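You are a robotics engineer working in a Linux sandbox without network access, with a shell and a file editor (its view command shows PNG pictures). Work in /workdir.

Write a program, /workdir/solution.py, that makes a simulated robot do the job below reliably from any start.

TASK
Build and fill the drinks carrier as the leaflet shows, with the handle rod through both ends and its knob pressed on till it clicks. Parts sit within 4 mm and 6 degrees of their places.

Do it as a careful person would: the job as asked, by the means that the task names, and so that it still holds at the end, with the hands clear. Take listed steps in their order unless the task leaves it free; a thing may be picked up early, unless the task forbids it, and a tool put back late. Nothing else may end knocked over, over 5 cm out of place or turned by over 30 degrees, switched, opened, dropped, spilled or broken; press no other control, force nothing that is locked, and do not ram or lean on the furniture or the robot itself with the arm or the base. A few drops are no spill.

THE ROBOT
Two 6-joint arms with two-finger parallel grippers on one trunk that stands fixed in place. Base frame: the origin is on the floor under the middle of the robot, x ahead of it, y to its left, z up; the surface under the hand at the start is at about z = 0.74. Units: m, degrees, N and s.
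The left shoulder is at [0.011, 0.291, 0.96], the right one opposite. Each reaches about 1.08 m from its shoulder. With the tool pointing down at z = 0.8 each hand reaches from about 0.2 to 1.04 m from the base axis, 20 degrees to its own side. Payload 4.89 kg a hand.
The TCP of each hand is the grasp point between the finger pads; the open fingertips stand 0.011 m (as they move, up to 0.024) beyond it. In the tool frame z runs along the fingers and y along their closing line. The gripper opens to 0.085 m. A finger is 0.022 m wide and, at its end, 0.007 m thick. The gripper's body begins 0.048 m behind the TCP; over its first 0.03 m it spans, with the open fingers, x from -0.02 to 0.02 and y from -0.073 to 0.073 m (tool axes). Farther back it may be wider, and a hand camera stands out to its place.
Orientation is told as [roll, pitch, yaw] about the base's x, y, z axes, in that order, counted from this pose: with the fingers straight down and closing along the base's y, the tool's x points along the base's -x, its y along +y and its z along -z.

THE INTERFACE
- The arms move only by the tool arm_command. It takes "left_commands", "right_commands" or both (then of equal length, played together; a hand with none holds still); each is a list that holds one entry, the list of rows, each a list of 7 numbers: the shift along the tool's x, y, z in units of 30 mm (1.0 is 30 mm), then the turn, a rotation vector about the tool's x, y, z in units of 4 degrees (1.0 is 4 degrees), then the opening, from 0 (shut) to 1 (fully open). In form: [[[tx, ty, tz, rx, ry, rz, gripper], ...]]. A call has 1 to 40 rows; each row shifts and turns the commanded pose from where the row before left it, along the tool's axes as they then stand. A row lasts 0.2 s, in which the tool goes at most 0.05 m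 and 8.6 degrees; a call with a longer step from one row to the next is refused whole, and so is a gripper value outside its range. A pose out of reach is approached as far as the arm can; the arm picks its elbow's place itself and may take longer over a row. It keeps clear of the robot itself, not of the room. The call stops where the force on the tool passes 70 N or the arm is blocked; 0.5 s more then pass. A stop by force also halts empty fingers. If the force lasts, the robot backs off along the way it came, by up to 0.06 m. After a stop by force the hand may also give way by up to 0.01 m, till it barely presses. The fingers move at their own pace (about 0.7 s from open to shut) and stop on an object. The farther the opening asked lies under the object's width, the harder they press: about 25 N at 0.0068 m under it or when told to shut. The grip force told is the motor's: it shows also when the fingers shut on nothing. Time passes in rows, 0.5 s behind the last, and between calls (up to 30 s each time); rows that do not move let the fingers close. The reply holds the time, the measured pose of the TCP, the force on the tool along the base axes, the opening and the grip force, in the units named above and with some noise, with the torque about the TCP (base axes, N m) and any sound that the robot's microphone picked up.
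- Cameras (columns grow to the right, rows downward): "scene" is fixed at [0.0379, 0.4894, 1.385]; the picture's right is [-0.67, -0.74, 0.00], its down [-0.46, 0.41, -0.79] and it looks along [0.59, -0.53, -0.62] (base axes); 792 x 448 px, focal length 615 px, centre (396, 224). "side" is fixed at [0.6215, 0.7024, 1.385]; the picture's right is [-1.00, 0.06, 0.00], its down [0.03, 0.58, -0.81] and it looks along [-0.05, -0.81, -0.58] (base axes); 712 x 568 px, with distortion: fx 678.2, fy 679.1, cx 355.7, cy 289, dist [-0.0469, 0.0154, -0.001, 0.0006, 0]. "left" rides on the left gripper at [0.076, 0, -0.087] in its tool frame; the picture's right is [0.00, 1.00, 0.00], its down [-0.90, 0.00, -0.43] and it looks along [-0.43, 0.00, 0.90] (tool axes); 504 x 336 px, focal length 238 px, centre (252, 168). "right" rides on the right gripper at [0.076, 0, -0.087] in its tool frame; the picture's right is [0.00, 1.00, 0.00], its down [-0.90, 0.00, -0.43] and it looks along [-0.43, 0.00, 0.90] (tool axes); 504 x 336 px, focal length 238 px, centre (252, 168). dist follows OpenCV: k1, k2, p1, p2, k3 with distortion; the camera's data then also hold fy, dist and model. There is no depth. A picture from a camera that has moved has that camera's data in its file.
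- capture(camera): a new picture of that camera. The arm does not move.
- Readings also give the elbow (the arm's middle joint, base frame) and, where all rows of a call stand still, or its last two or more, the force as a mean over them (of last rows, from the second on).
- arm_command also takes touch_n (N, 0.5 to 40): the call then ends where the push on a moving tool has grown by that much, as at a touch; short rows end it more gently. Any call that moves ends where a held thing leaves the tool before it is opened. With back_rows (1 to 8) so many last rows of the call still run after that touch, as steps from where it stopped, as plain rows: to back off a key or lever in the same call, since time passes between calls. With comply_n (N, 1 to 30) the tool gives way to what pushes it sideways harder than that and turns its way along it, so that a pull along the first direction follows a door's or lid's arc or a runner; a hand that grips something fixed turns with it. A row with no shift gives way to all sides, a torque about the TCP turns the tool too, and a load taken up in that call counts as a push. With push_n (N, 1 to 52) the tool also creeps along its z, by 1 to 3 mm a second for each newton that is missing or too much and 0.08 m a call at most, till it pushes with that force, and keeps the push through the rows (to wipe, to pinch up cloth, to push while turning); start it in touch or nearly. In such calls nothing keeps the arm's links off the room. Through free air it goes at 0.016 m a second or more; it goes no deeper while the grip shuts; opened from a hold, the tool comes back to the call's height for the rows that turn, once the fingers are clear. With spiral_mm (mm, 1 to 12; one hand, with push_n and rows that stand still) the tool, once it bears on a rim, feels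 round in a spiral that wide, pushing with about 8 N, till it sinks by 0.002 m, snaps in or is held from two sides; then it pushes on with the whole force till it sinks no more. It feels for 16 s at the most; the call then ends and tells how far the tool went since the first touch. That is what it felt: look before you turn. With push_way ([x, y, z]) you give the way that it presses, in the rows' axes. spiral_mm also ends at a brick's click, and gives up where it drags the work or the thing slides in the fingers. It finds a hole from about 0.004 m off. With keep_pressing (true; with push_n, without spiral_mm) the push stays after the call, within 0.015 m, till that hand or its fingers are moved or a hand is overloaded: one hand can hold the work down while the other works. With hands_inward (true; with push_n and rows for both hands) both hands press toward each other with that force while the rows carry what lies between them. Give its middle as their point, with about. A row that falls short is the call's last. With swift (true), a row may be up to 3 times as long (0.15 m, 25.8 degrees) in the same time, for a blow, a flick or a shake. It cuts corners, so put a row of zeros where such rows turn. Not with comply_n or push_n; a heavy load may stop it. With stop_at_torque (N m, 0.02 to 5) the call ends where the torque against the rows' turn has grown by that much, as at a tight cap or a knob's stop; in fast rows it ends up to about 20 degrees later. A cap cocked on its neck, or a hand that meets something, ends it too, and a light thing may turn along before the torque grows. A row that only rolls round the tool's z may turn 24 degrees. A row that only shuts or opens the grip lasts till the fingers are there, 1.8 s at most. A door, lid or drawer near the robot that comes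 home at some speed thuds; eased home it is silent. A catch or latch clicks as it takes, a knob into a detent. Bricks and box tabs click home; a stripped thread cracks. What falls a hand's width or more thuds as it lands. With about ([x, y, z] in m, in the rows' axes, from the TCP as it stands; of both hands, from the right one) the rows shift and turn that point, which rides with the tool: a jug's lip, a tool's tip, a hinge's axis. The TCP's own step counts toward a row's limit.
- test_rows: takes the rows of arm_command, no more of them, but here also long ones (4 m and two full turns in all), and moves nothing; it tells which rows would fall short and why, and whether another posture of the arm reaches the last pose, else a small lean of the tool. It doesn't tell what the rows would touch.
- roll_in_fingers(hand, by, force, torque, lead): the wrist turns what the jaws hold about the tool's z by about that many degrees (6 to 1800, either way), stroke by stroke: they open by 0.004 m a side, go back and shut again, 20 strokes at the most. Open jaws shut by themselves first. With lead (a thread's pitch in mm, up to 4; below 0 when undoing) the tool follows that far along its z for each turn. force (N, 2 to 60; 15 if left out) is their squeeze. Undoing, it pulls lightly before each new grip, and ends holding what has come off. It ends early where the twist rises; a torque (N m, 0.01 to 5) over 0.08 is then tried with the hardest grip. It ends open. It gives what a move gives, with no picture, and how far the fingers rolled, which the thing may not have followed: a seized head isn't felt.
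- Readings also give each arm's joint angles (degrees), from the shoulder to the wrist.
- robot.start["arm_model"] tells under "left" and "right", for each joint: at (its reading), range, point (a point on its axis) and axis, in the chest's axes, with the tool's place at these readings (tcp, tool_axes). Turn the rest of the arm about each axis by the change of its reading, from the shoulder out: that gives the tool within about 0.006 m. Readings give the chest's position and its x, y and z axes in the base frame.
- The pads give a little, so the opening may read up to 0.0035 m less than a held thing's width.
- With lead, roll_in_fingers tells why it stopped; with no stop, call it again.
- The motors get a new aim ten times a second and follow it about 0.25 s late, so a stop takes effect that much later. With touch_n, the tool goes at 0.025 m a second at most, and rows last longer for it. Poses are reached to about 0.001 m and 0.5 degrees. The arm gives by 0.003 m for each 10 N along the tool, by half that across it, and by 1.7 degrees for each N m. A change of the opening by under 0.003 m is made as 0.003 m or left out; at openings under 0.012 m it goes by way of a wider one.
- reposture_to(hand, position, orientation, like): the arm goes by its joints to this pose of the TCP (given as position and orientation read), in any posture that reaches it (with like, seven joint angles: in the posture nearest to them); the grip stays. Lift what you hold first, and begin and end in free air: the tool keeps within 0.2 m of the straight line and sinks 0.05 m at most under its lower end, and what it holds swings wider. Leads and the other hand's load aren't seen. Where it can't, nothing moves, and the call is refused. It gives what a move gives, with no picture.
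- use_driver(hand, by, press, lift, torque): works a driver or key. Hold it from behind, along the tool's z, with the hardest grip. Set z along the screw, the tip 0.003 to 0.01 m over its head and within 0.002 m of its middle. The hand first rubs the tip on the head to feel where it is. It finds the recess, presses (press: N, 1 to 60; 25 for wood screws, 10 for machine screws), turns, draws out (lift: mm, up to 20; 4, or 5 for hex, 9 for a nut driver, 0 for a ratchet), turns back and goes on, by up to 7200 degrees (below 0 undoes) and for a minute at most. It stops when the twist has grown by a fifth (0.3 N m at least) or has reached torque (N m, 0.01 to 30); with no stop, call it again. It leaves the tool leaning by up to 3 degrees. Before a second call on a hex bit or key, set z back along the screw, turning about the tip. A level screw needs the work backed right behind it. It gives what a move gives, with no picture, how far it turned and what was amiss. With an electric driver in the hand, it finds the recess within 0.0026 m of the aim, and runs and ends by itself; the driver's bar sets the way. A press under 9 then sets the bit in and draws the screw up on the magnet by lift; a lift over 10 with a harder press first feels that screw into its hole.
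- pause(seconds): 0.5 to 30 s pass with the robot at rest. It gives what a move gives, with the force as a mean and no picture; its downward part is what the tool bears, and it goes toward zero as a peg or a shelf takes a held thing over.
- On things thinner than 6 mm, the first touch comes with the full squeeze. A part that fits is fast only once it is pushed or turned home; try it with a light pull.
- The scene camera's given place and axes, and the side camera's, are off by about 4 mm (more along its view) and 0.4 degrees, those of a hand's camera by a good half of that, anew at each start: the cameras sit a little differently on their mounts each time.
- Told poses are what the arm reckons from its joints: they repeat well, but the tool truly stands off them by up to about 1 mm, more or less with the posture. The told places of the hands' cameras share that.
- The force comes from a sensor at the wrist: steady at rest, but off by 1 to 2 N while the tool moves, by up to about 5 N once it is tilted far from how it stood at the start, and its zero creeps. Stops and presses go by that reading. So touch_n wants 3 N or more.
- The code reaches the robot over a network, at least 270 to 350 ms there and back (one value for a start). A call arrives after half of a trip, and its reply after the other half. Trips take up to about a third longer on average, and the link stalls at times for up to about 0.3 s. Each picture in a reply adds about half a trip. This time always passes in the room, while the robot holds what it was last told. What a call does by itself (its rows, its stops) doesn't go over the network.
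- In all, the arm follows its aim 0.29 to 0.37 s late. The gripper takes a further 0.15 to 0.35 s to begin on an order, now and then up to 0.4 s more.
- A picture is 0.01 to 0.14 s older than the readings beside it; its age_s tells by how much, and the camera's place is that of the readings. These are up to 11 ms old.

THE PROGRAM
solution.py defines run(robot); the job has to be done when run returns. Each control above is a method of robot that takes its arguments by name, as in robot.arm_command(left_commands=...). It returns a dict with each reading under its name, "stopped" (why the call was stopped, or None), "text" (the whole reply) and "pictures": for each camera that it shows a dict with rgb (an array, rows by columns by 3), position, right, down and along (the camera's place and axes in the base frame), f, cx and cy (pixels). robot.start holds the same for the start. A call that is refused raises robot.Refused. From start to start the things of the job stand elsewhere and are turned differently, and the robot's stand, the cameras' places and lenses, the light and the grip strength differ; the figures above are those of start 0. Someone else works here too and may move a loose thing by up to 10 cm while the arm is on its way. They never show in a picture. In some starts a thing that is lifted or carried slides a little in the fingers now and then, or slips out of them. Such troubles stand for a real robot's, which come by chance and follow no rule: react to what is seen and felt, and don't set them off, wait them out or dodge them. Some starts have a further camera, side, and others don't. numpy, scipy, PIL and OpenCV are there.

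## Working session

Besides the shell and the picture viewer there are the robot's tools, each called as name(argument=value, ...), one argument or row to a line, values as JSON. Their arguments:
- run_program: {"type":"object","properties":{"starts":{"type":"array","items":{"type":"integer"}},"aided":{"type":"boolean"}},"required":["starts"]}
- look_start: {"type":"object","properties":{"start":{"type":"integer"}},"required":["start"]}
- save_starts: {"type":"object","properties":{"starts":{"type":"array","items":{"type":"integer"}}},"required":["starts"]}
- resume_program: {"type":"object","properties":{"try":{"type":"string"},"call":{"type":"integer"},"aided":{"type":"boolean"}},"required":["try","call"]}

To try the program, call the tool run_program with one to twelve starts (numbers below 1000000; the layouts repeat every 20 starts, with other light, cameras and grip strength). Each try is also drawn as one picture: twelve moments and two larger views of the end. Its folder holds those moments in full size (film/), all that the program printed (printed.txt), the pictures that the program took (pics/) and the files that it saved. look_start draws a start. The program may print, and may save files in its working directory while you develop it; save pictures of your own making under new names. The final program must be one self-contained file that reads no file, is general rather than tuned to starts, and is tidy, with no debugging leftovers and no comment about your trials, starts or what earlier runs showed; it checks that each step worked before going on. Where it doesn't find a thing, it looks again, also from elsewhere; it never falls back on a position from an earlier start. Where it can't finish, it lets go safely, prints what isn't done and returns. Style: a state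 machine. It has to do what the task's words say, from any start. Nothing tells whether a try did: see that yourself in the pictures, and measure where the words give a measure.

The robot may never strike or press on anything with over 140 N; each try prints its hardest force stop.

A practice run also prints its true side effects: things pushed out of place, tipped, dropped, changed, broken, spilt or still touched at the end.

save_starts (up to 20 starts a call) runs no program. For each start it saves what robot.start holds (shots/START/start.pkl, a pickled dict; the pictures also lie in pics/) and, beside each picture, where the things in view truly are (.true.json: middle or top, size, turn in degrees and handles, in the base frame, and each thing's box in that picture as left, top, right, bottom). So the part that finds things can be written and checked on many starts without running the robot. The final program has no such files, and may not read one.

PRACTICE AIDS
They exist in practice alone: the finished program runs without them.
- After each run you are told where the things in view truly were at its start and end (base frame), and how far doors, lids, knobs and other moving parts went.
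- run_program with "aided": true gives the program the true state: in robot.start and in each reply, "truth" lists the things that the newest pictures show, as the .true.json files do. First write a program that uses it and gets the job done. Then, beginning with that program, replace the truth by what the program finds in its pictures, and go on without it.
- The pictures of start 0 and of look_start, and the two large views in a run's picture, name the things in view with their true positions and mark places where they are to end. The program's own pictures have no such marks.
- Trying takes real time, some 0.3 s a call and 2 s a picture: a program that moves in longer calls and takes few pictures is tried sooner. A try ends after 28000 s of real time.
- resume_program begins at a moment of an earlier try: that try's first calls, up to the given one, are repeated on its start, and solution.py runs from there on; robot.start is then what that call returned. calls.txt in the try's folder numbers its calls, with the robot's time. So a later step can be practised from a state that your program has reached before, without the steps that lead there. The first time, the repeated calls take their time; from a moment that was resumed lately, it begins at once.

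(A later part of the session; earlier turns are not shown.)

```bash
cd /workdir/dev; ls -la; wc -l p*.py; cat build.sh; cat p1_geom.py p2_models.py
```

```text
total 232
drwxr-xr-x 2 agent agent  4096 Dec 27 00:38 .
drwxr-xr-x 8 agent agent  4096 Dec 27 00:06 ..
-rw-r--r-- 1 agent agent  1257 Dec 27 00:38 base.py
-rwxr-xr-x 1 agent agent   234 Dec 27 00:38 build.sh
-rw-r--r-- 1 agent agent  4570 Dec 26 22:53 cal.py
-rw-r--r-- 1 agent agent  1276 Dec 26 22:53 cal_carrier.py
-rw-r--r-- 1 agent agent  2499 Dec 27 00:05 cal_lathe.py
-rw-r--r-- 1 agent agent  1234 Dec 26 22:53 cal_parts.py
-rw-r--r-- 1 agent agent  3981 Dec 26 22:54 cal_parts2.py
-rw-r--r-- 1 agent agent  6548 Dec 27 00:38 dbg.py
-rwxr-xr-x 1 agent agent   251 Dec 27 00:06 ev.sh
-rwxr-xr-x 1 agent agent   259 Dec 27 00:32 f20.sh
-rw-r--r-- 1 agent agent  3094 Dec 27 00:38 fake.py
-rw-r--r-- 1 agent agent   912 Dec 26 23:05 leaf.py
-rw-r--r-- 1 agent agent  2121 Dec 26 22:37 lib0.py
-rw-r--r-- 1 agent agent   791 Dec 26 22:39 mont.py
-rw-r--r-- 1 agent agent  2510 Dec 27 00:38 off.py
-rw-r--r-- 1 agent agent 18406 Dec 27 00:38 old_p6.py
-rw-r--r-- 1 agent agent  7502 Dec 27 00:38 p1_geom.py
-rw-r--r-- 1 agent agent  7091 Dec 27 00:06 p2_models.py
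-rw-r--r-- 1 agent agent 14206 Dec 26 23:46 p3_vision.py
-rw-r--r-- 1 agent agent  5890 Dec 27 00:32 p4_arm.py
-rw-r--r-- 1 agent agent 10841 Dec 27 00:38 p5_cell.py
-rw-r--r-- 1 agent agent 12575 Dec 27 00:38 p6_job.py
-rw-r--r-- 1 agent agent 12447 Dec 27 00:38 p7_states.py
-rw-r--r-- 1 agent agent   700 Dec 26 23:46 resume.py
-rw-r--r-- 1 agent agent   773 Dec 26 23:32 show.py
-rw-r--r-- 1 agent agent  1867 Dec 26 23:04 stats.py
-rw-r--r-- 1 agent agent   750 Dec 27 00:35 t.py
-rw-r--r-- 1 agent agent   575 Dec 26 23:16 t_cal.py
-rw-r--r-- 1 agent agent  1837 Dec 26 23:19 t_plan.py
-rw-r--r-- 1 agent agent   512 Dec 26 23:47 t_route.py
-rw-r--r-- 1 agent agent  1866 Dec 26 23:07 t_survey.py
-rw-r--r-- 1 agent agent 18183 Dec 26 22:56 tmpmod.py
  200 p1_geom.py
  151 p2_models.py
  272 p3_vision.py
  113 p4_arm.py
  222 p5_cell.py
  222 p6_job.py
  279 p7_states.py
 1459 total
#!/bin/bash
cd /workdir/dev
cat p1_geom.py p2_models.py p4_arm.py p3_vision.py p5_cell.py p6_job.py p7_states.py > ../solution.py
[ "$1" = clean ] || cat dbg.py >> ../solution.py
cd ..; python -c "import solution"; rm -rf __pycache__
import bisect
import collections
import functools
import itertools

import cv2
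import numpy as np
from scipy.spatial import ConvexHull
from scipy.spatial.transform import Rotation

X, Y, Z = np.eye(3)
DOWN = np.diag([-1.0, 1.0, -1.0])
FAR = 0.06


# ---------------------------------------------------------------- poses (4 x 4 matrices)

def pose(place=(0, 0, 0), axes=None):
    m = np.eye(4)
    m[:3, 3] = place
    if axes is not None:
        m[:3, :3] = axes
    return m


def turn(axis, degrees):
    return Rotation.from_rotvec(np.radians(degrees) * np.asarray(axis, float)).as_matrix()


def spin(axis, degrees):
    return pose(axes=turn(axis, degrees))


def inverse(m):
    return pose(-m[:3, :3].T @ m[:3, 3], m[:3, :3].T)


def apply(m, points):
    return np.asarray(points, float) @ m[:3, :3].T + m[:3, 3]


def shifted(m, by):
    return pose(by) @ m


def twist(six):
    return pose(six[:3], Rotation.from_rotvec(six[3:]).as_matrix())


def difference(a, b):
    """The shift and rotation vector, in a's axes, that lead from pose a to pose b."""
    m = inverse(a) @ b
    return np.concatenate([m[:3, 3], Rotation.from_matrix(m[:3, :3]).as_rotvec()])


def apart(a, b):
    """Distance (m) and angle (degrees) between two poses."""
    d = difference(a, b)
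    return np.linalg.norm(d[:3]), np.degrees(np.linalg.norm(d[3:]))


def unit(v):
    return v / np.maximum(np.linalg.norm(v, axis=-1, keepdims=True), 1e-12)


def heading(v):
    return np.degrees(np.arctan2(v[1], v[0]))


def wrap(degrees):
    return (degrees + 180.0) % 360.0 - 180.0


def upright(x, y, z, yaw):
    return pose((x, y, z), turn(Z, yaw))


def lying(x, y, z, yaw):
    """A pose whose z axis is level and heads for yaw."""
    return upright(x, y, z, yaw) @ spin(Y, 90)


# ---------------------------------------------------------------- shapes

def corners(xs, ys, zs):
    return np.array(list(itertools.product(xs, ys, zs)), float)


def ring(radius, z, count=12):
    a = (np.arange(count) + 0.5) * 2 * np.pi / count
    return np.stack([radius * np.cos(a), radius * np.sin(a), np.full(count, z)], 1)


class Shape:
    """Convex solids for hiding and clearance, the edges that a picture shows, and marks that show the colour."""

    def __init__(self, spacing=0.003):
        self.spacing = spacing
        self.solids, self.hulls, self.profiles = [], [], []
        self.points, self.tangents = np.zeros((0, 3)), np.zeros((0, 3))
        self.marks = np.zeros((0, 3))

    def solid(self, vertices):
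        hull = ConvexHull(vertices)
        self.hulls.append(hull)
        self.solids.append(np.unique(np.round(hull.equations, 6), axis=0))

    def edge(self, *chain):
        chain = np.array(chain, float)
        run = np.concatenate([[0], np.cumsum(np.linalg.norm(np.diff(chain, axis=0), axis=1))])
        count = max(1, int(run[-1] / self.spacing))
        at = (np.arange(count) + 0.5) * run[-1] / count
        piece = np.searchsorted(run, at) - 1
        along = unit(chain[piece + 1] - chain[piece])
        self.points = np.vstack([self.points, chain[piece] + along * (at - run[piece])[:, None]])
        self.tangents = np.vstack([self.tangents, along])

    def box(self, xs, ys, zs, edges=True):
        c = corners(xs, ys, zs)
        self.solid(c)
        if edges:
            for i, bit in itertools.product(range(8), (1, 2, 4)):
                if not i & bit:
                    self.edge(c[i], c[i | bit])

    def lathe(self, profile):
        """A convex body of revolution about z, from (z, radius) pairs with z rising."""
        self.solid(np.vstack([ring(r, z, 16) for z, r in profile]))
        self.profiles.append(np.array(profile, float))

    def circle(self, z, radius):
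        points = ring(radius, z, 32)
        self.edge(*points, points[0])

    def outline(self, eye):
        """Points and tangents of all edges as seen from eye; hidden ones are still among them."""
        points, tangents = [self.points], [self.tangents]
        reach, bearing = max(np.hypot(eye[0], eye[1]), 1e-9), np.arctan2(eye[1], eye[0])
        for profile in self.profiles:
            slopes = np.diff(profile[:, 1]) / np.diff(profile[:, 0])
            for (z0, r0), (z1, r1), slope in zip(profile, profile[1:], slopes):
                cosine = (r0 + slope * (eye[2] - z0)) / reach
                count = int((z1 - z0) / self.spacing + 0.5)
                if abs(cosine) < 1 and count:
                    for a in bearing + np.array([-1, 1]) * np.arccos(cosine):
                        ends = np.array([[r * np.cos(a), r * np.sin(a), z] for z, r in ((z0, r0), (z1, r1))])
                        points.append(ends[0] + np.outer((np.arange(count) + 0.5) / count, ends[1] - ends[0]))
                        tangents.append(np.tile(unit(ends[1] - ends[0]), (count, 1)))
            for i, (z, r) in enumerate(profile):
                rim = ring(r, z, max(8, int(2 * np.pi * r / self.spacing)))
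                out, sight = rim * [1, 1, 0] / r, eye - rim
                below = -sight[:, 2] if i == 0 else (sight * (out - slopes[i - 1] * Z)).sum(1)
                above = sight[:, 2] if i == len(slopes) else (sight * (out - slopes[i] * Z)).sum(1)
                sharp = (i == 0 and abs(slopes[0]) < 0.4) or (i == len(slopes) and abs(slopes[-1]) < 0.4)
                seen = ((below > 0) | (above > 0)) if sharp else ((below > 0) != (above > 0))
                points.append(rim[seen])
                tangents.append(np.cross(Z, out[seen]))
        return np.vstack(points), np.vstack(tangents)

    def hides(self, eye, points, grown):
        """Which of the points the solids, grown by that much, hide from eye."""
        hidden = np.zeros(len(points), bool)
        rays = points - eye
        for planes in self.solids:
            start = planes[:, :3] @ eye + planes[:, 3] - grown
            rate = rays @ planes[:, :3].T
            t = -start / np.where(np.abs(rate) < 1e-12, 1e-12, rate)
            enter = np.where(rate < -1e-12, t, 0).max(1)
            leave = np.where(rate >= -1e-12, t, 1).min(1)
            hidden |= np.maximum(enter, 0) < np.minimum(leave, 1)
        return hidden

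    def clearance(self, points, radii=0.0):
        """A lower bound, up to FAR, of the distance from the solids to the nearest of these spheres."""
        radii = np.broadcast_to(radii, len(points))
        near = np.maximum(self.bounds[0] - points, points - self.bounds[1]).max(1) - radii < FAR
        if not near.any():
            return FAR
        points, radii = points[near], radii[near]
        return min(FAR, *(((points @ p[:, :3].T + p[:, 3]).max(1) - radii).min() for p in self.solids))

    def vertices(self):
        return np.vstack([hull.points[hull.vertices] for hull in self.hulls])

    def bounds(self):
        return np.array([self.vertices.min(0), self.vertices.max(0)])

    def skin(self):
        """Points some 7 mm apart on the solids' surfaces."""
        found = [self.vertices]
        for hull in self.hulls:
            for a, b, c in hull.points[hull.simplices]:
                n = int(max(np.linalg.norm(b - a), np.linalg.norm(c - a), np.linalg.norm(c - b)) / 0.007) + 1
                i, j = np.triu_indices(n + 1)
                found.append(a + np.outer(i / n, b - a) + np.outer(1 - j / n, c - a))
        found = np.vstack(found)
        return found[np.unique(np.round(found / 0.006), axis=0, return_index=True)[1]]


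# ---------------------------------------------------------------- the things of the job

TABLE = 0.74
BOARD_TOP = 0.009
HALF_LENGTH, HALF_WIDTH, WALL, RIM, FLOOR = 0.079, 0.073, 0.008, 0.05, 0.008
HOLE_HEIGHT, HOLE_RADIUS, CREST_RADIUS = 0.1503, 0.0087, 0.0188
CELL = np.array([0.037, 0.034, 0.0])
DIVIDER_HEIGHT, DIVIDER_THICKNESS = 0.06, 0.006
BOTTLE_HEIGHT, BOTTLE_RADIUS, CAP_RADIUS = 0.1215, 0.026, 0.0146
SHAFT, PEG, HEAD, KNOB, KNOB_RADIUS = 0.16, 0.012, 0.018, 0.022, 0.014


def carrier_shape():
    """x runs along the rod; the origin is in the middle of the underside."""
    s = Shape(0.004)
    outer_x, outer_y = HALF_LENGTH - 0.0003, HALF_WIDTH - 0.0003
    inner_x, inner_y = HALF_LENGTH - WALL, HALF_WIDTH - WALL
    rise = HOLE_HEIGHT - RIM
    first = np.arccos(CREST_RADIUS / np.hypot(outer_y, rise)) - np.arctan2(rise, outer_y)
    arc = np.linspace(first, np.pi - first, 13)
    crest = list(zip(CREST_RADIUS * np.cos(arc), HOLE_HEIGHT + CREST_RADIUS * np.sin(arc)))
    gable = [(outer_y, 0), (outer_y, RIM)] + crest + [(-outer_y, RIM), (-outer_y, 0)]
    s.box((-inner_x, inner_x), (-inner_y, inner_y), (0, FLOOR), edges=False)
    for k in (-1, 1):
        s.solid([(k * x, y, z) for x in (inner_x, outer_x) for y, z in gable])
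        s.box((-inner_x, inner_x), (k * inner_y, k * outer_y), (0, RIM), edges=False)
        s.edge(*[(k * outer_x, y, z) for y, z in gable + gable[:1]])
        s.edge(*[(k * inner_x, y, z) for y, z in gable[1:-1]])
        s.edge((k * inner_x, -inner_y, FLOOR), (k * inner_x, inner_y, FLOOR))
        for y, z in ((outer_y, 0), (outer_y, RIM), (inner_y, RIM), (inner_y, FLOOR)):
            s.edge((-inner_x, k * y, z), (inner_x, k * y, z))
        for x in (inner_x, outer_x):
            hole = [(k * x, y, HOLE_HEIGHT + z) for y, z, _ in ring(HOLE_RADIUS, 0, 32)]
            s.edge(*hole, hole[0])
    s.marks = np.vstack([corners((-0.066, 0.066), (-0.06, 0.06), (0.01, 0.042)),
                         corners((-0.075, 0.075), (-0.008, 0.008), (0.1, 0.13))])
    return s


def board_shape(cradles, inner, height):
    """A board with the divider's stand at +x and cradles, at the given y, at -x."""
    s = Shape(0.005)
    s.box((-0.1498, 0.1498), (-0.1098, 0.1098), (0, BOARD_TOP))
    for k in (-1, 1):
        s.box((0.11 + k * 0.0035, 0.11 + k * 0.0102), (-0.06, 0.06), (BOARD_TOP, 0.021))
        for y in cradles:
            s.box((k * inner - 0.1, k * (inner + 0.004) - 0.1), (y - 0.006, y + 0.006), (BOARD_TOP, height))
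    s.marks = corners((-0.138, -0.07, 0.07, 0.138), (-0.098, -0.04, 0.04, 0.098), (BOARD_TOP,))
    return s


def divider_shape(half, slot_side):
    """x runs along the plate, z up; the slot opens upward (+1) or downward (-1)."""
    s = Shape(0.003)
    h, t, slot = DIVIDER_HEIGHT / 2, DIVIDER_THICKNESS / 2, 0.0036
    s.box((-half, half), (-t, t), (0, -slot_side * h), edges=False)
    for k in (-1, 1):
        s.box((k * slot, k * half), (-t, t), (-h, h), edges=False)
        s.edge((k * half, -t, h), (k * half, t, h))
        for y in (-t, t):
            s.edge((k * half, y, h), (k * half, y, 0.004 - h))
            s.edge((k * slot, y, 0), (k * slot, y, slot_side * (h - 0.004)))
            s.edge((k * 0.006, y, h), (k * half, y, h))
            s.edge((k * 0.006, y, -h), (k * (half - 0.004), y, -h))
    s.marks = corners((0.008 - half, -0.02, 0.02, half - 0.008), (0,), (-0.022, 0, 0.022))
    return s


def bottle_shape():
    s = Shape(0.003)
    s.lathe([(0, 0.019), (0.006, BOTTLE_RADIUS), (0.073, BOTTLE_RADIUS), (0.1, 0.0119)])
    s.lathe([(0.1062, CAP_RADIUS), (0.1198, CAP_RADIUS), (BOTTLE_HEIGHT, 0.0134)])
    s.marks = np.vstack([ring(0.009, 0.118, 4), ring(0.009, 0.111, 4)])
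    return s


def rod_shape():
    """z runs from the head's inner face to the peg."""
    s = Shape(0.003)
    s.lathe([(-HEAD, 0.0108), (0.003 - HEAD, 0.0138), (0, 0.0138)])
    s.lathe([(0, 0.008), (SHAFT - 0.0025, 0.008), (SHAFT, 0.0063)])
    s.lathe([(SHAFT, 0.005), (SHAFT + PEG - 0.003, 0.005), (SHAFT + PEG, 0.0032)])
    s.marks = np.linspace((0, 0, -0.012), (0, 0, SHAFT), 10)
    return s


def knob_shape():
    """z points out of the bore; the origin is in its mouth."""
    s = Shape(0.002)
    s.lathe([(-KNOB, 0.0108), (0.003 - KNOB, 0.0138), (0, 0.0138)])
    s.circle(0, 0.0054)
    s.marks = ring(0.007, -KNOB / 2, 6)
    return s


def leaflet_shape():
    """The sheet leans back, toward +x, from its lower edge on the y axis; it has three rows of three drawings."""
    s = Shape(0.012)
    at = lambda y, up: np.array([0.5 * up, y, 0.866 * up])
    sheet = [at(-0.21, 0), at(0.21, 0), at(0.21, 0.306), at(-0.21, 0.306)]
    s.solid(sheet + [(0.193, -0.21, 0), (0.193, 0.21, 0)])
    s.edge(*sheet, sheet[0])
    s.marks = np.array([at(y + dy, up + dup) for y in (-0.135, 0, 0.135) for up in (0.052, 0.137, 0.222)
                        for dy, dup in ((-0.012, -0.01), (0.012, -0.01), (0, 0.008))])
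    return s


def trunk_shape():
    s = Shape()
    s.box((-0.2, 0.2), (-0.56, 0.56), (0.6, 0.8), edges=False)
    for y in (-0.291, 0.291):
        s.solid(np.vstack([ring(0.08, z) for z in (0.8, 1.04)]) + [0.011, y, 0])
    return s


# ---------------------------------------------------------------- the hand

FULL_GAP = 0.085
CAMERA = pose((0.0756, 0, -0.0868), np.stack([Y, unit(np.array([-0.9028, 0, -0.43])),
                                              unit(np.array([-0.43, 0, 0.9028]))], 1))


def fingertip(gap):
    """How far the fingertips stand beyond the TCP."""
    return np.interp(gap, (0, 0.028, 0.051, 0.07, FULL_GAP), (0.0238, 0.0236, 0.0208, 0.0162, 0.011))


@functools.cache
def hand_shape(gap_mm, with_camera=True):
    s = Shape()
    half, tip = gap_mm / 2000, fingertip(gap_mm / 1000)
    knuckle_y = np.interp(half, (0.002, 0.014, 0.0425), (0.0635, 0.067, 0.072))
    knuckle_z = np.interp(half, (0.002, 0.014, 0.0425), (-0.064, -0.069, -0.088))
    for k in (-1, 1):
        s.solid(np.vstack([corners((-0.011, 0.011), (k * half, k * (half + 0.007)), (tip - 0.038, tip)),
                           corners((-0.008, 0.008), (k * (half + 0.013),), (tip - 0.038, tip - 0.006))]))
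        outer = [(half, tip - 0.038), (half + 0.031, tip - 0.043), (knuckle_y, knuckle_z + 0.004),
                 (knuckle_y - 0.003, knuckle_z - 0.005), (0.04, -0.088), (0.008, -0.08)]
        s.solid([(x, k * y, z) for x in (-0.014, 0.014) for y, z in outer])
        inner = [(half + 0.001, tip - 0.039), (half + 0.013, tip - 0.039), (0.02, -0.084), (0.007, -0.078)]
        s.solid([(x, k * y, z) for x in (-0.0195, 0.0195) for y, z in inner])
    s.solid([(x, k * y, z) for x in (-0.016, 0.016) for k in (-1, 1)
             for y, z in ((0.022, -0.048), (0.042, -0.08), (0.038, -0.104))])
    s.solid(np.vstack([ring(0.039, -0.102), ring(0.039, -0.2)]))
    s.box((-0.056, -0.03), (-0.018, 0.018), (-0.121, -0.082), edges=False)
    if with_camera:
        s.solid(apply(CAMERA, corners((-0.016, 0.016), (-0.015, 0.015), (-0.024, 0.001))))
        s.solid(apply(CAMERA, corners((-0.006, 0.006), (0, 0.06), (-0.024, -0.012))))
    return s
```

```bash
cd /workdir/dev; cat p4_arm.py p3_vision.py
```

```text
# ---------------------------------------------------------------- the arms

ROW_SHIFT, ROW_TURN = 0.03, np.radians(4.0)


class Arm:
    """One arm with its hand: what it reads, what it was last told, and its kinematics."""

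    def __init__(self, name, start):
        self.name = name
        self.side = 1 if name == "left" else -1
        model = start["arm_model"][name]
        p, axis = np.array(model["point"]) + start["chest position"], np.array(model["axis"])
        lateral = axis[1]
        self.base = p[0]
        self.offsets = [float((p[i] - p[0]) @ lateral) for i in (1, 3, 5)]
        self.upper, self.fore = (np.linalg.norm(np.cross(p[b] - p[a], lateral)) for a, b in ((1, 3), (3, 4)))
        wrist_to_tool = np.array(model["tcp"]) + start["chest position"] - p[5]
        self.wrist, self.tool = abs(wrist_to_tool @ axis[5]), abs(wrist_to_tool @ axis[6])
        picture = start["pictures"][name]
        self.focal, self.centre = picture["f"], np.array([picture["cx"], picture["cy"]]) - 0.5
        self.size = np.array(picture["rgb"].shape[1::-1])
        self.mount = np.eye(4)
        self.tool_offset, self.camera_offset = np.zeros(3), np.zeros(3)
        self.held = self.grip = None
        self.read(start)
        self.aim = self.pose
        self.opening = min(self.gap, FULL_GAP)

    def read(self, reply):
        get = lambda key: reply[f"{self.name}_{key}"]
        self.reading = pose(get("position"), Rotation.from_euler("xyz", get("orientation"), True).as_matrix() @ DOWN)
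        self.gap, self.force = get("finger_gap"), np.array(get("ft_force"))
        if self.held:
            self.held.pose = self.pose @ self.grip

    @property
    def pose(self):
        return shifted(self.reading, self.tool_offset)

    def posture(self, tool):
        """The arm's bearing, the wrist's twist, the links as (end, end, radius), and whether it reaches."""
        z = tool[:3, 2]
        centre = tool[:3, 3] - self.tool * z
        out = centre - self.base
        bearing = np.arctan2(out[1], out[0]) - np.arcsin(np.clip(self.offsets[2] / np.hypot(*out[:2]), -1, 1))
        ahead, lateral = np.array([np.cos(bearing), np.sin(bearing), 0]), np.array([-np.sin(bearing), np.cos(bearing), 0])
        forward = unit(np.cross(z, lateral))
        twisted = np.degrees(np.arctan2(tool[:3, 0] @ np.cross(z, forward), -tool[:3, 0] @ forward))
        wrist = centre - self.wrist * forward
        run, rise = (wrist - self.base) @ ahead, wrist[2] - self.base[2]
        span = np.hypot(run, rise)
        lift = np.arctan2(rise, run) + np.arccos(np.clip(
            (span ** 2 + self.upper ** 2 - self.fore ** 2) / (2 * span * self.upper), -1, 1))
        elbow = self.base + self.upper * (np.cos(lift) * ahead + np.sin(lift) * Z)
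        upper, fore = self.offsets[0] * lateral, self.offsets[1] * lateral
        outward = self.side * lateral
        hinge = wrist + (self.offsets[1] - self.offsets[2]) * lateral
        links = [(tool[:3, 3] - 0.2 * z, centre - 0.025 * z, 0.042), (centre, wrist - 0.025 * forward, 0.042),
                 (wrist, hinge + 0.025 * outward, 0.042), (hinge, elbow + fore, 0.045),
                 (elbow + fore, elbow + upper, 0.062), (elbow + upper, self.base + upper, 0.058)]
        reaches = (0.19 < span < self.upper + self.fore - 0.015 and run > 0.1 and abs(twisted) < 173
                   and abs(z @ lateral) < 0.9 and np.cross(forward, lateral) @ unit(wrist - elbow) < 0.64)
        return np.degrees(bearing), twisted, links, reaches

    def lean_and_yaw(self, tool):
        """The tool's orientation as a lean from straight down and a yaw that keeps the wrist within its range."""
        axis = np.cross(-Z, tool[:3, 2])
        lean = unit(axis) * np.arctan2(np.linalg.norm(axis), -tool[2, 2])
        yaw = heading(-Rotation.from_rotvec(-lean).apply(tool[:3, 0]))
        bearing, twisted = self.posture(tool)[:2]
        return np.append(lean, np.radians(bearing + twisted + wrap(yaw - bearing - twisted)))

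    def line(self, start, goal, step, turn_step=7.5):
        """Poses on the straight way from start to goal."""
        a, b = self.lean_and_yaw(start), self.lean_and_yaw(goal)
        angle = np.degrees(np.linalg.norm(b[:3] - a[:3]) + abs(b[3] - a[3]))
        count = int(max(apart(start, goal)[0] / step, angle / turn_step)) + 1
        way = []
        for t in np.arange(1, count + 1) / count:
            c = a + t * (b - a)
            way.append(pose(start[:3, 3] + t * (goal - start)[:3, 3],
                            Rotation.from_rotvec(c[:3]).as_matrix() @ turn(Z, np.degrees(c[3])) @ DOWN))
        return way

    def rows(self, way):
        steps = [difference(a, b) for a, b in zip([self.aim] + way, way)]
        return [[*map(float, d[:3] / ROW_SHIFT), *map(float, d[3:] / ROW_TURN), float(np.clip(self.opening / FULL_GAP, 0, 1))]
                for d in steps]


def link_points(links):
    """Spheres (centre and radius) that fill the links."""
    return np.vstack([np.column_stack([np.linspace(a, b, int(np.linalg.norm(b - a) / 0.025) + 2),
                                       np.full(int(np.linalg.norm(b - a) / 0.025) + 2, r)]) for a, b, r in links])


def tool_pose(place, yaw=0.0, pitch=0.0):
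    """The tool pointing down, pitched about its closing line (positive: the camera rises) and then yawed."""
    return pose(place, turn(Z, yaw) @ turn(Y, pitch) @ DOWN)


def withdrawn(tool, by):
    """The tool moved as steeply upward as it can go without shifting along its closing line."""
    return shifted(tool, by * unit(Z - tool[2, 1] * tool[:3, 1]))


def looking_at(point, distance, yaw, pitch, row=0.0):
    """The tool pose that shows a point at that distance, `row` focal lengths above the picture's middle."""
    tool = tool_pose((0, 0, 0), yaw, pitch)
    return shifted(tool, point - apply(tool @ CAMERA, distance * unit(np.array([0, -row, 1.0]))))


# ---------------------------------------------------------------- seeing

COLOURS = {"wood": (30, 13, 0.26, 0.08), "red": (2, 11, 0.5, 0.33), "yellow": (51, 11, 0.5, 0.3),
           "print": (25, 30, 0.14, 0.08)}
DIRECTIONS = 8


class Body:
    """A thing of the job: its model, and its pose as last seen or, while it is held, as the hand carries it."""

    def __init__(self, name, shape, colour="wood"):
        self.name, self.shape, self.colour = name, shape, colour
        self.pose = None


class Sight:
    """What a hand's camera can see while the tools stand at the given poses."""

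    def __init__(self, arm, tools):
        self.arm, self.told = arm, tools[arm] @ CAMERA
        self.hands = [(hand_shape(round(1000 * a.gap), a is not arm), tool) for a, tool in tools.items()]
        self.links = np.vstack([link_points(a.posture(tool)[2][a is arm:]) for a, tool in tools.items()])

    @property
    def camera(self):
        return self.told @ self.arm.mount

    def project(self, points):
        q = apply(inverse(self.camera), points)
        return q[..., :2] / np.maximum(q[..., 2:], 1e-3) * self.arm.focal + self.arm.centre

    def shows(self, points, bodies):
        """Which of the points lie in the picture, hidden neither by the robot nor by the bodies."""
        eye, pixels = self.camera[:3, 3], self.project(points)
        shown = ((pixels > 3) & (pixels < self.arm.size - 4)).all(1)
        blocks = [(shape, at, 0.0015) for shape, at in self.hands] + [(b.shape, b.pose, 0.0002) for b in bodies]
        for shape, at, grown in blocks:
            back = inverse(at)
            shown[shown] = ~shape.hides(apply(back, eye), apply(back, points[shown]), grown)
        rays, centres = points - eye, self.links[:, :3] - eye
        along = np.clip(rays @ centres.T / (rays ** 2).sum(1)[:, None], 0, 1)
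        return shown & (np.linalg.norm(rays[:, None] * along[..., None] - centres, axis=2) > self.links[:, 3]).all(1)

    def edges_of(self, shape, at, bodies):
        """The visible edge points of a shape at that pose, their pixels and the edges' normals in the picture."""
        eye = apply(inverse(at), self.camera[:3, 3])
        points, tangents = shape.outline(eye)
        keep = ~shape.hides(eye, points, -0.0004)
        keep[keep] = self.shows(apply(at, points[keep]), bodies)
        points, ends = apply(at, points[keep]), apply(at, points[keep] + 1e-4 * tangents[keep])
        pixels = self.project(points)
        return points, pixels, unit(self.project(ends) - pixels)[:, ::-1] * [1, -1]

    def pulls(self, points, normals):
        """By how many pixels each edge moves along its normal for each metre that its point moves."""
        q = apply(inverse(self.camera), points)
        pull = np.column_stack([normals, -(normals * q[:, :2]).sum(1) / q[:, 2]]) * self.arm.focal / q[:, 2:]
        return pull @ self.camera[:3, :3].T


def leverage(frame, points, pulls):
    """The same for shifts along a frame's axes and turns about them."""
    pulls = pulls @ frame[:3, :3]
    return np.hstack([pulls, np.cross(apply(inverse(frame), points), pulls)])


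class View(Sight):
    """A picture from a hand's camera."""

    def __init__(self, picture, arm, arms):
        super().__init__(arm, {a: a.pose for a in arms})
        axes = np.stack([picture[key] for key in ("right", "down", "along")], 1)
        self.told = pose(picture["position"] + arm.camera_offset, Rotation.from_matrix(axes).as_matrix())
        self.tool, self.rgb, self._colours = arm.pose, picture["rgb"], {}
        gain = np.clip(160 / (np.percentile(self.rgb.max(2), 70) + 1), 0.8, 2)
        smooth = cv2.GaussianBlur((self.rgb * gain).astype(np.float32), (0, 0), 0.6)
        self.slopes = [cv2.Sobel(smooth, -1, 1, 0) / 8, cv2.Sobel(smooth, -1, 0, 1) / 8]

    def slide(self, pixels, normals, reach):
        """The shift in the picture, of up to `reach` pixels, that lays these edges best on those it shows."""
        shifts = corners(range(-reach, reach + 1), range(-reach, reach + 1), (0,))[:, :2]
        at = np.clip(pixels + shifts[:, None] + 0.5, 0, self.arm.size - 1).astype(np.intp)
        scores = self.edge_maps[direction(normals), at[..., 1], at[..., 0]].mean(1)
        return shifts[np.argmax(scores - 0.05 * (shifts ** 2).sum(1) / reach ** 2)]

    def match(self, pixels, normals, reach):
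        """How far along each normal the best edge lies, and how much it counts (0 to 1)."""
        steps = np.arange(-reach - 0.5, reach + 0.51, 0.5)
        slope = 0
        for aside in (-1.5, 0, 1.5):
            starts = pixels + aside * normals[:, ::-1] * [1, -1]
            where = (starts[:, None] + normals[:, None] * steps[:, None]).astype(np.float32)
            for picture, part in zip(self.slopes, normals.T):
                slope = slope + cv2.remap(picture, where, None, cv2.INTER_CUBIC) * part[:, None, None] / 3
        g = np.linalg.norm(slope, axis=2)
        inner = g[:, 1:-1]
        merit = (inner > g[:, :-2]) * (inner >= g[:, 2:]) * inner / (inner + 8) * np.exp(-0.5 * (steps[1:-1] / reach) ** 2)
        row, k = np.arange(len(g)), merit.argmax(1) + 1
        before, peak, after = g[row, k - 1], g[row, k], g[row, k + 1]
        offset = steps[k] + np.clip(0.25 * (before - after) / np.minimum(before - 2 * peak + after, -1e-6), -0.5, 0.5)
        return offset, np.clip((peak - 2) / 10, 0, 1) * (merit.max(1) > 0)

    def clear(self):
        """1 for the pixels that the hands leave free."""
        free = np.ones(self.rgb.shape[:2], np.uint8)
        for shape, at in self.hands:
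            for hull in shape.hulls:
                points = apply(at, hull.points)
                if apply(inverse(self.camera), points)[:, 2].min() > 0.005:
                    cv2.fillConvexPoly(free, cv2.convexHull(self.project(points).round().astype(np.int32)), 0)
        free[[0, -1]] = free[:, [0, -1]] = 0
        return cv2.erode(free, np.ones((7, 7), np.uint8)).astype(np.float32)

    def colour(self, name):
        """How much each pixel has that colour (0 to 1)."""
        if name not in self._colours:
            hue, width, saturation, value = COLOURS[name]
            h, s, v = cv2.split(cv2.cvtColor(cv2.GaussianBlur(self.rgb, (0, 0), 1).astype(np.float32) / 255, cv2.COLOR_RGB2HSV))
            ramps = (width - np.abs(wrap(h - hue))) / 6, (s - saturation) / 0.1, (v - value) / 0.08
            self._colours[name] = np.prod([np.clip(r + 0.5, 0, 1) for r in ramps], axis=0)
        return self._colours[name]

    def edge_maps(self):
        """For each direction, how well an edge across it shows near each pixel; below 0 where none does."""
        gx, gy = self.slopes
        maps = []
        for a in np.arange(DIRECTIONS, dtype=np.float32) * np.pi / DIRECTIONS:
            across = np.linalg.norm(gx * np.cos(a) + gy * np.sin(a), axis=2)
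            along = np.linalg.norm(gy * np.cos(a) - gx * np.sin(a), axis=2)
            net = np.maximum(across - 1.5 * along - 1, 0)
            maps.append((cv2.GaussianBlur(cv2.dilate(net / (net + 6), np.ones((3, 3))), (0, 0), 1) - 0.25) * self.clear)
        return np.array(maps)

    def lookup(self, points):
        """Rows and columns of the points' pixels, held to the picture's border."""
        pixels = np.clip(self.project(points) + 0.5, 0, self.arm.size - 1).astype(np.intp)
        return pixels[..., 1], pixels[..., 0]


def direction(normals):
    return np.round(np.arctan2(normals[:, 1], normals[:, 0]) * DIRECTIONS / np.pi).astype(int) % DIRECTIONS


def search(body, views, rests, places, count=6):
    """The likeliest distinct poses of a body: one of the rest poses, shifted to one of the places."""
    paints = [(view.colour(body.colour) - 0.45) * view.clear for view in views]
    paint = np.array([sum(p[view.lookup(places[:, None] + apply(rest, body.shape.marks))].mean(1)
                          for view, p in zip(views, paints)) for rest in rests])
    chosen = paint > max(0.05, 0.2 * paint.max())
    tiles = np.unique(np.floor(places / 0.15), axis=0, return_inverse=True)[1].ravel()
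    scores = np.full(paint.shape, -9.0)
    for i, rest in enumerate(rests):
        for tile in np.unique(tiles[chosen[i]]):
            these = np.flatnonzero(chosen[i] & (tiles == tile))
            middle = places[these].mean(0)
            scores[i, these] = 0.4 * paint[i, these]
            for view in views:
                eye = apply(inverse(shifted(rest, middle)), view.camera[:3, 3])
                points, tangents = body.shape.outline(eye)
                some = np.arange(0, len(points), len(points) // 160 + 1)
                some = some[~body.shape.hides(eye, points[some], -0.0004)]
                points, ends = apply(rest, points[some]), apply(rest, points[some] + 1e-4 * tangents[some])
                run = view.project(ends + middle) - view.project(points + middle)
                rows, columns = view.lookup(places[these, None] + points)
                scores[i, these] += view.edge_maps[direction(run[:, ::-1] * [1, -1]), rows, columns].mean(1)
    found = []
    for flat in np.argsort(-scores, axis=None)[:2000]:
        i, j = np.unravel_index(flat, scores.shape)
        if scores[i, j] <= 0 or len(found) == count:
            break
        at = shifted(rests[i], places[j])
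        if all(np.abs(apply(at, body.shape.marks) - apply(other, body.shape.marks)).max() > 0.02 for other in found):
            found.append(at)
    return found


def grid(middle, half_x, half_y, step):
    xs, ys = (np.arange(-half, half + step / 2, step) for half in (half_x, half_y))
    return corners(middle[0] + xs, middle[1] + ys, (0,))


def slack(x, y, z, roll, pitch, yaw):
    """How far a pose may be off: along three axes in mm, and about them in degrees."""
    return np.array([x / 1000, y / 1000, z / 1000, *np.radians([roll, pitch, yaw])])


Fit = collections.namedtuple("Fit", "pose support count")
STANDING = slack(10, 10, 0.4, 0.1, 0.1, 5)
MOUNT_SLACK = slack(3, 3, 3, 0.3, 0.3, 0.3)


def fit(body, guess, views, others, spread=STANDING, axes=None, slide=10, calibrate=()):
    """Moves a guessed pose till the model's edges lie on those in the pictures.

    spread holds in the frame `axes`: upright at the guess, if none is given. The camera mounts of the arms in
    `calibrate` are found along with the pose. The support is the share of the visible edges that were found.
    """
    frame = pose(guess[:3, 3]) if axes is None else axes
    stiffness = 1 / np.concatenate([spread] + [MOUNT_SLACK] * len(calibrate)) ** 2
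    x = np.concatenate([np.zeros(6)] + [difference(np.eye(4), arm.mount) for arm in calibrate])
    at = guess
    for reach in (4, 4, 3, 2, 1.5):
        rows, misses, weights, shifts = [], [], [], []
        for view in views:
            points, pixels, normals = view.edges_of(body.shape, at, others)
            if len(points) < 8:
                continue
            shift = view.slide(pixels, normals, slide) if slide else np.zeros(2)
            offset, weight = view.match(pixels + shift, normals, reach)
            pulls = view.pulls(points, normals)
            rows.append(np.hstack([leverage(frame, points, pulls)] +
                                  [leverage(view.camera, points, -pulls) * (arm is view.arm) for arm in calibrate]))
            shifts.append(normals @ shift)
            misses.append(offset + shifts[-1])
            weights.append(weight)
        if not rows:
            return Fit(guess, 0.0, 0)
        rows, misses, weights = np.vstack(rows), np.concatenate(misses), np.concatenate(weights)
        left, slide = misses - np.concatenate(shifts), 0
        for _ in range(6):
            w = weights / (1 + (left / (reach / 4)) ** 2) ** 1.5
            step = np.linalg.solve(rows.T @ (rows * w[:, None]) + np.diag(stiffness), rows.T @ (w * misses) - stiffness * x)
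            left = misses - rows @ step
        x = x + step
        at = frame @ twist(x[:6]) @ inverse(frame) @ guess
        for i, arm in enumerate(calibrate, 1):
            arm.mount = twist(x[6 * i:6 * i + 6])
    return Fit(at, float(np.mean(np.sqrt(weights) * np.exp(-0.5 * (left / 0.8) ** 2))), len(left))


def nudges(body, guess, views, others, spread, frame):
    """Poses within twice the spread of the guess, found by trial, that lay the model's edges well on the pictures'."""
    random = np.random.default_rng(0)
    seen = []
    for view in views:
        points, _, normals = view.edges_of(body.shape, guess, others)
        some = slice(None, None, len(points) // 100 + 1)
        seen.append((view, apply(inverse(frame), points[some]), direction(normals[some])))
    count = max(1, sum(len(points) for _, points, _ in seen))
    trials = random.uniform(-2, 2, (2500, 6))
    for width in (0.2, 0.08, 0):
        moves = trials * spread
        turns = Rotation.from_rotvec(moves[:, 3:]).as_matrix()
        scores = -0.004 * (trials ** 2).sum(1)
        for view, points, directions in seen:
            rows, columns = view.lookup(apply(frame, points @ turns.transpose(0, 2, 1) + moves[:, None, :3]))
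            scores += view.edge_maps[directions, rows, columns].sum(1) / count
        trials = trials[np.argsort(-scores)]
        if width:
            trials = np.repeat(trials[:25], 40, axis=0) + random.normal(0, width, (1000, 6))
    found = [guess]
    for trial in trials[:200]:
        at = frame @ twist(trial * spread) @ inverse(frame) @ guess
        if len(found) < 4 and all(discrepancy(body, at, other) > 0.002 for other in found):
            found.append(at)
    return found


def discrepancy(body, a, b):
    """How far the body's marks lie apart, at the most, between two poses."""
    return np.linalg.norm(apply(a, body.shape.marks) - apply(b, body.shape.marks), axis=1).max()


def track(body, guess, views, others, spread=STANDING, axes=None):
    """The best fit in the neighbourhood of a guess."""
    frame = pose(guess[:3, 3]) if axes is None else axes
    fits = [fit(body, at, views, others, spread, frame, 0) for at in nudges(body, guess, views, others, spread, frame)]
    return max(fits, key=lambda f: f.support * f.count ** 0.25 * (1.02 if f is fits[0] else 1))
```

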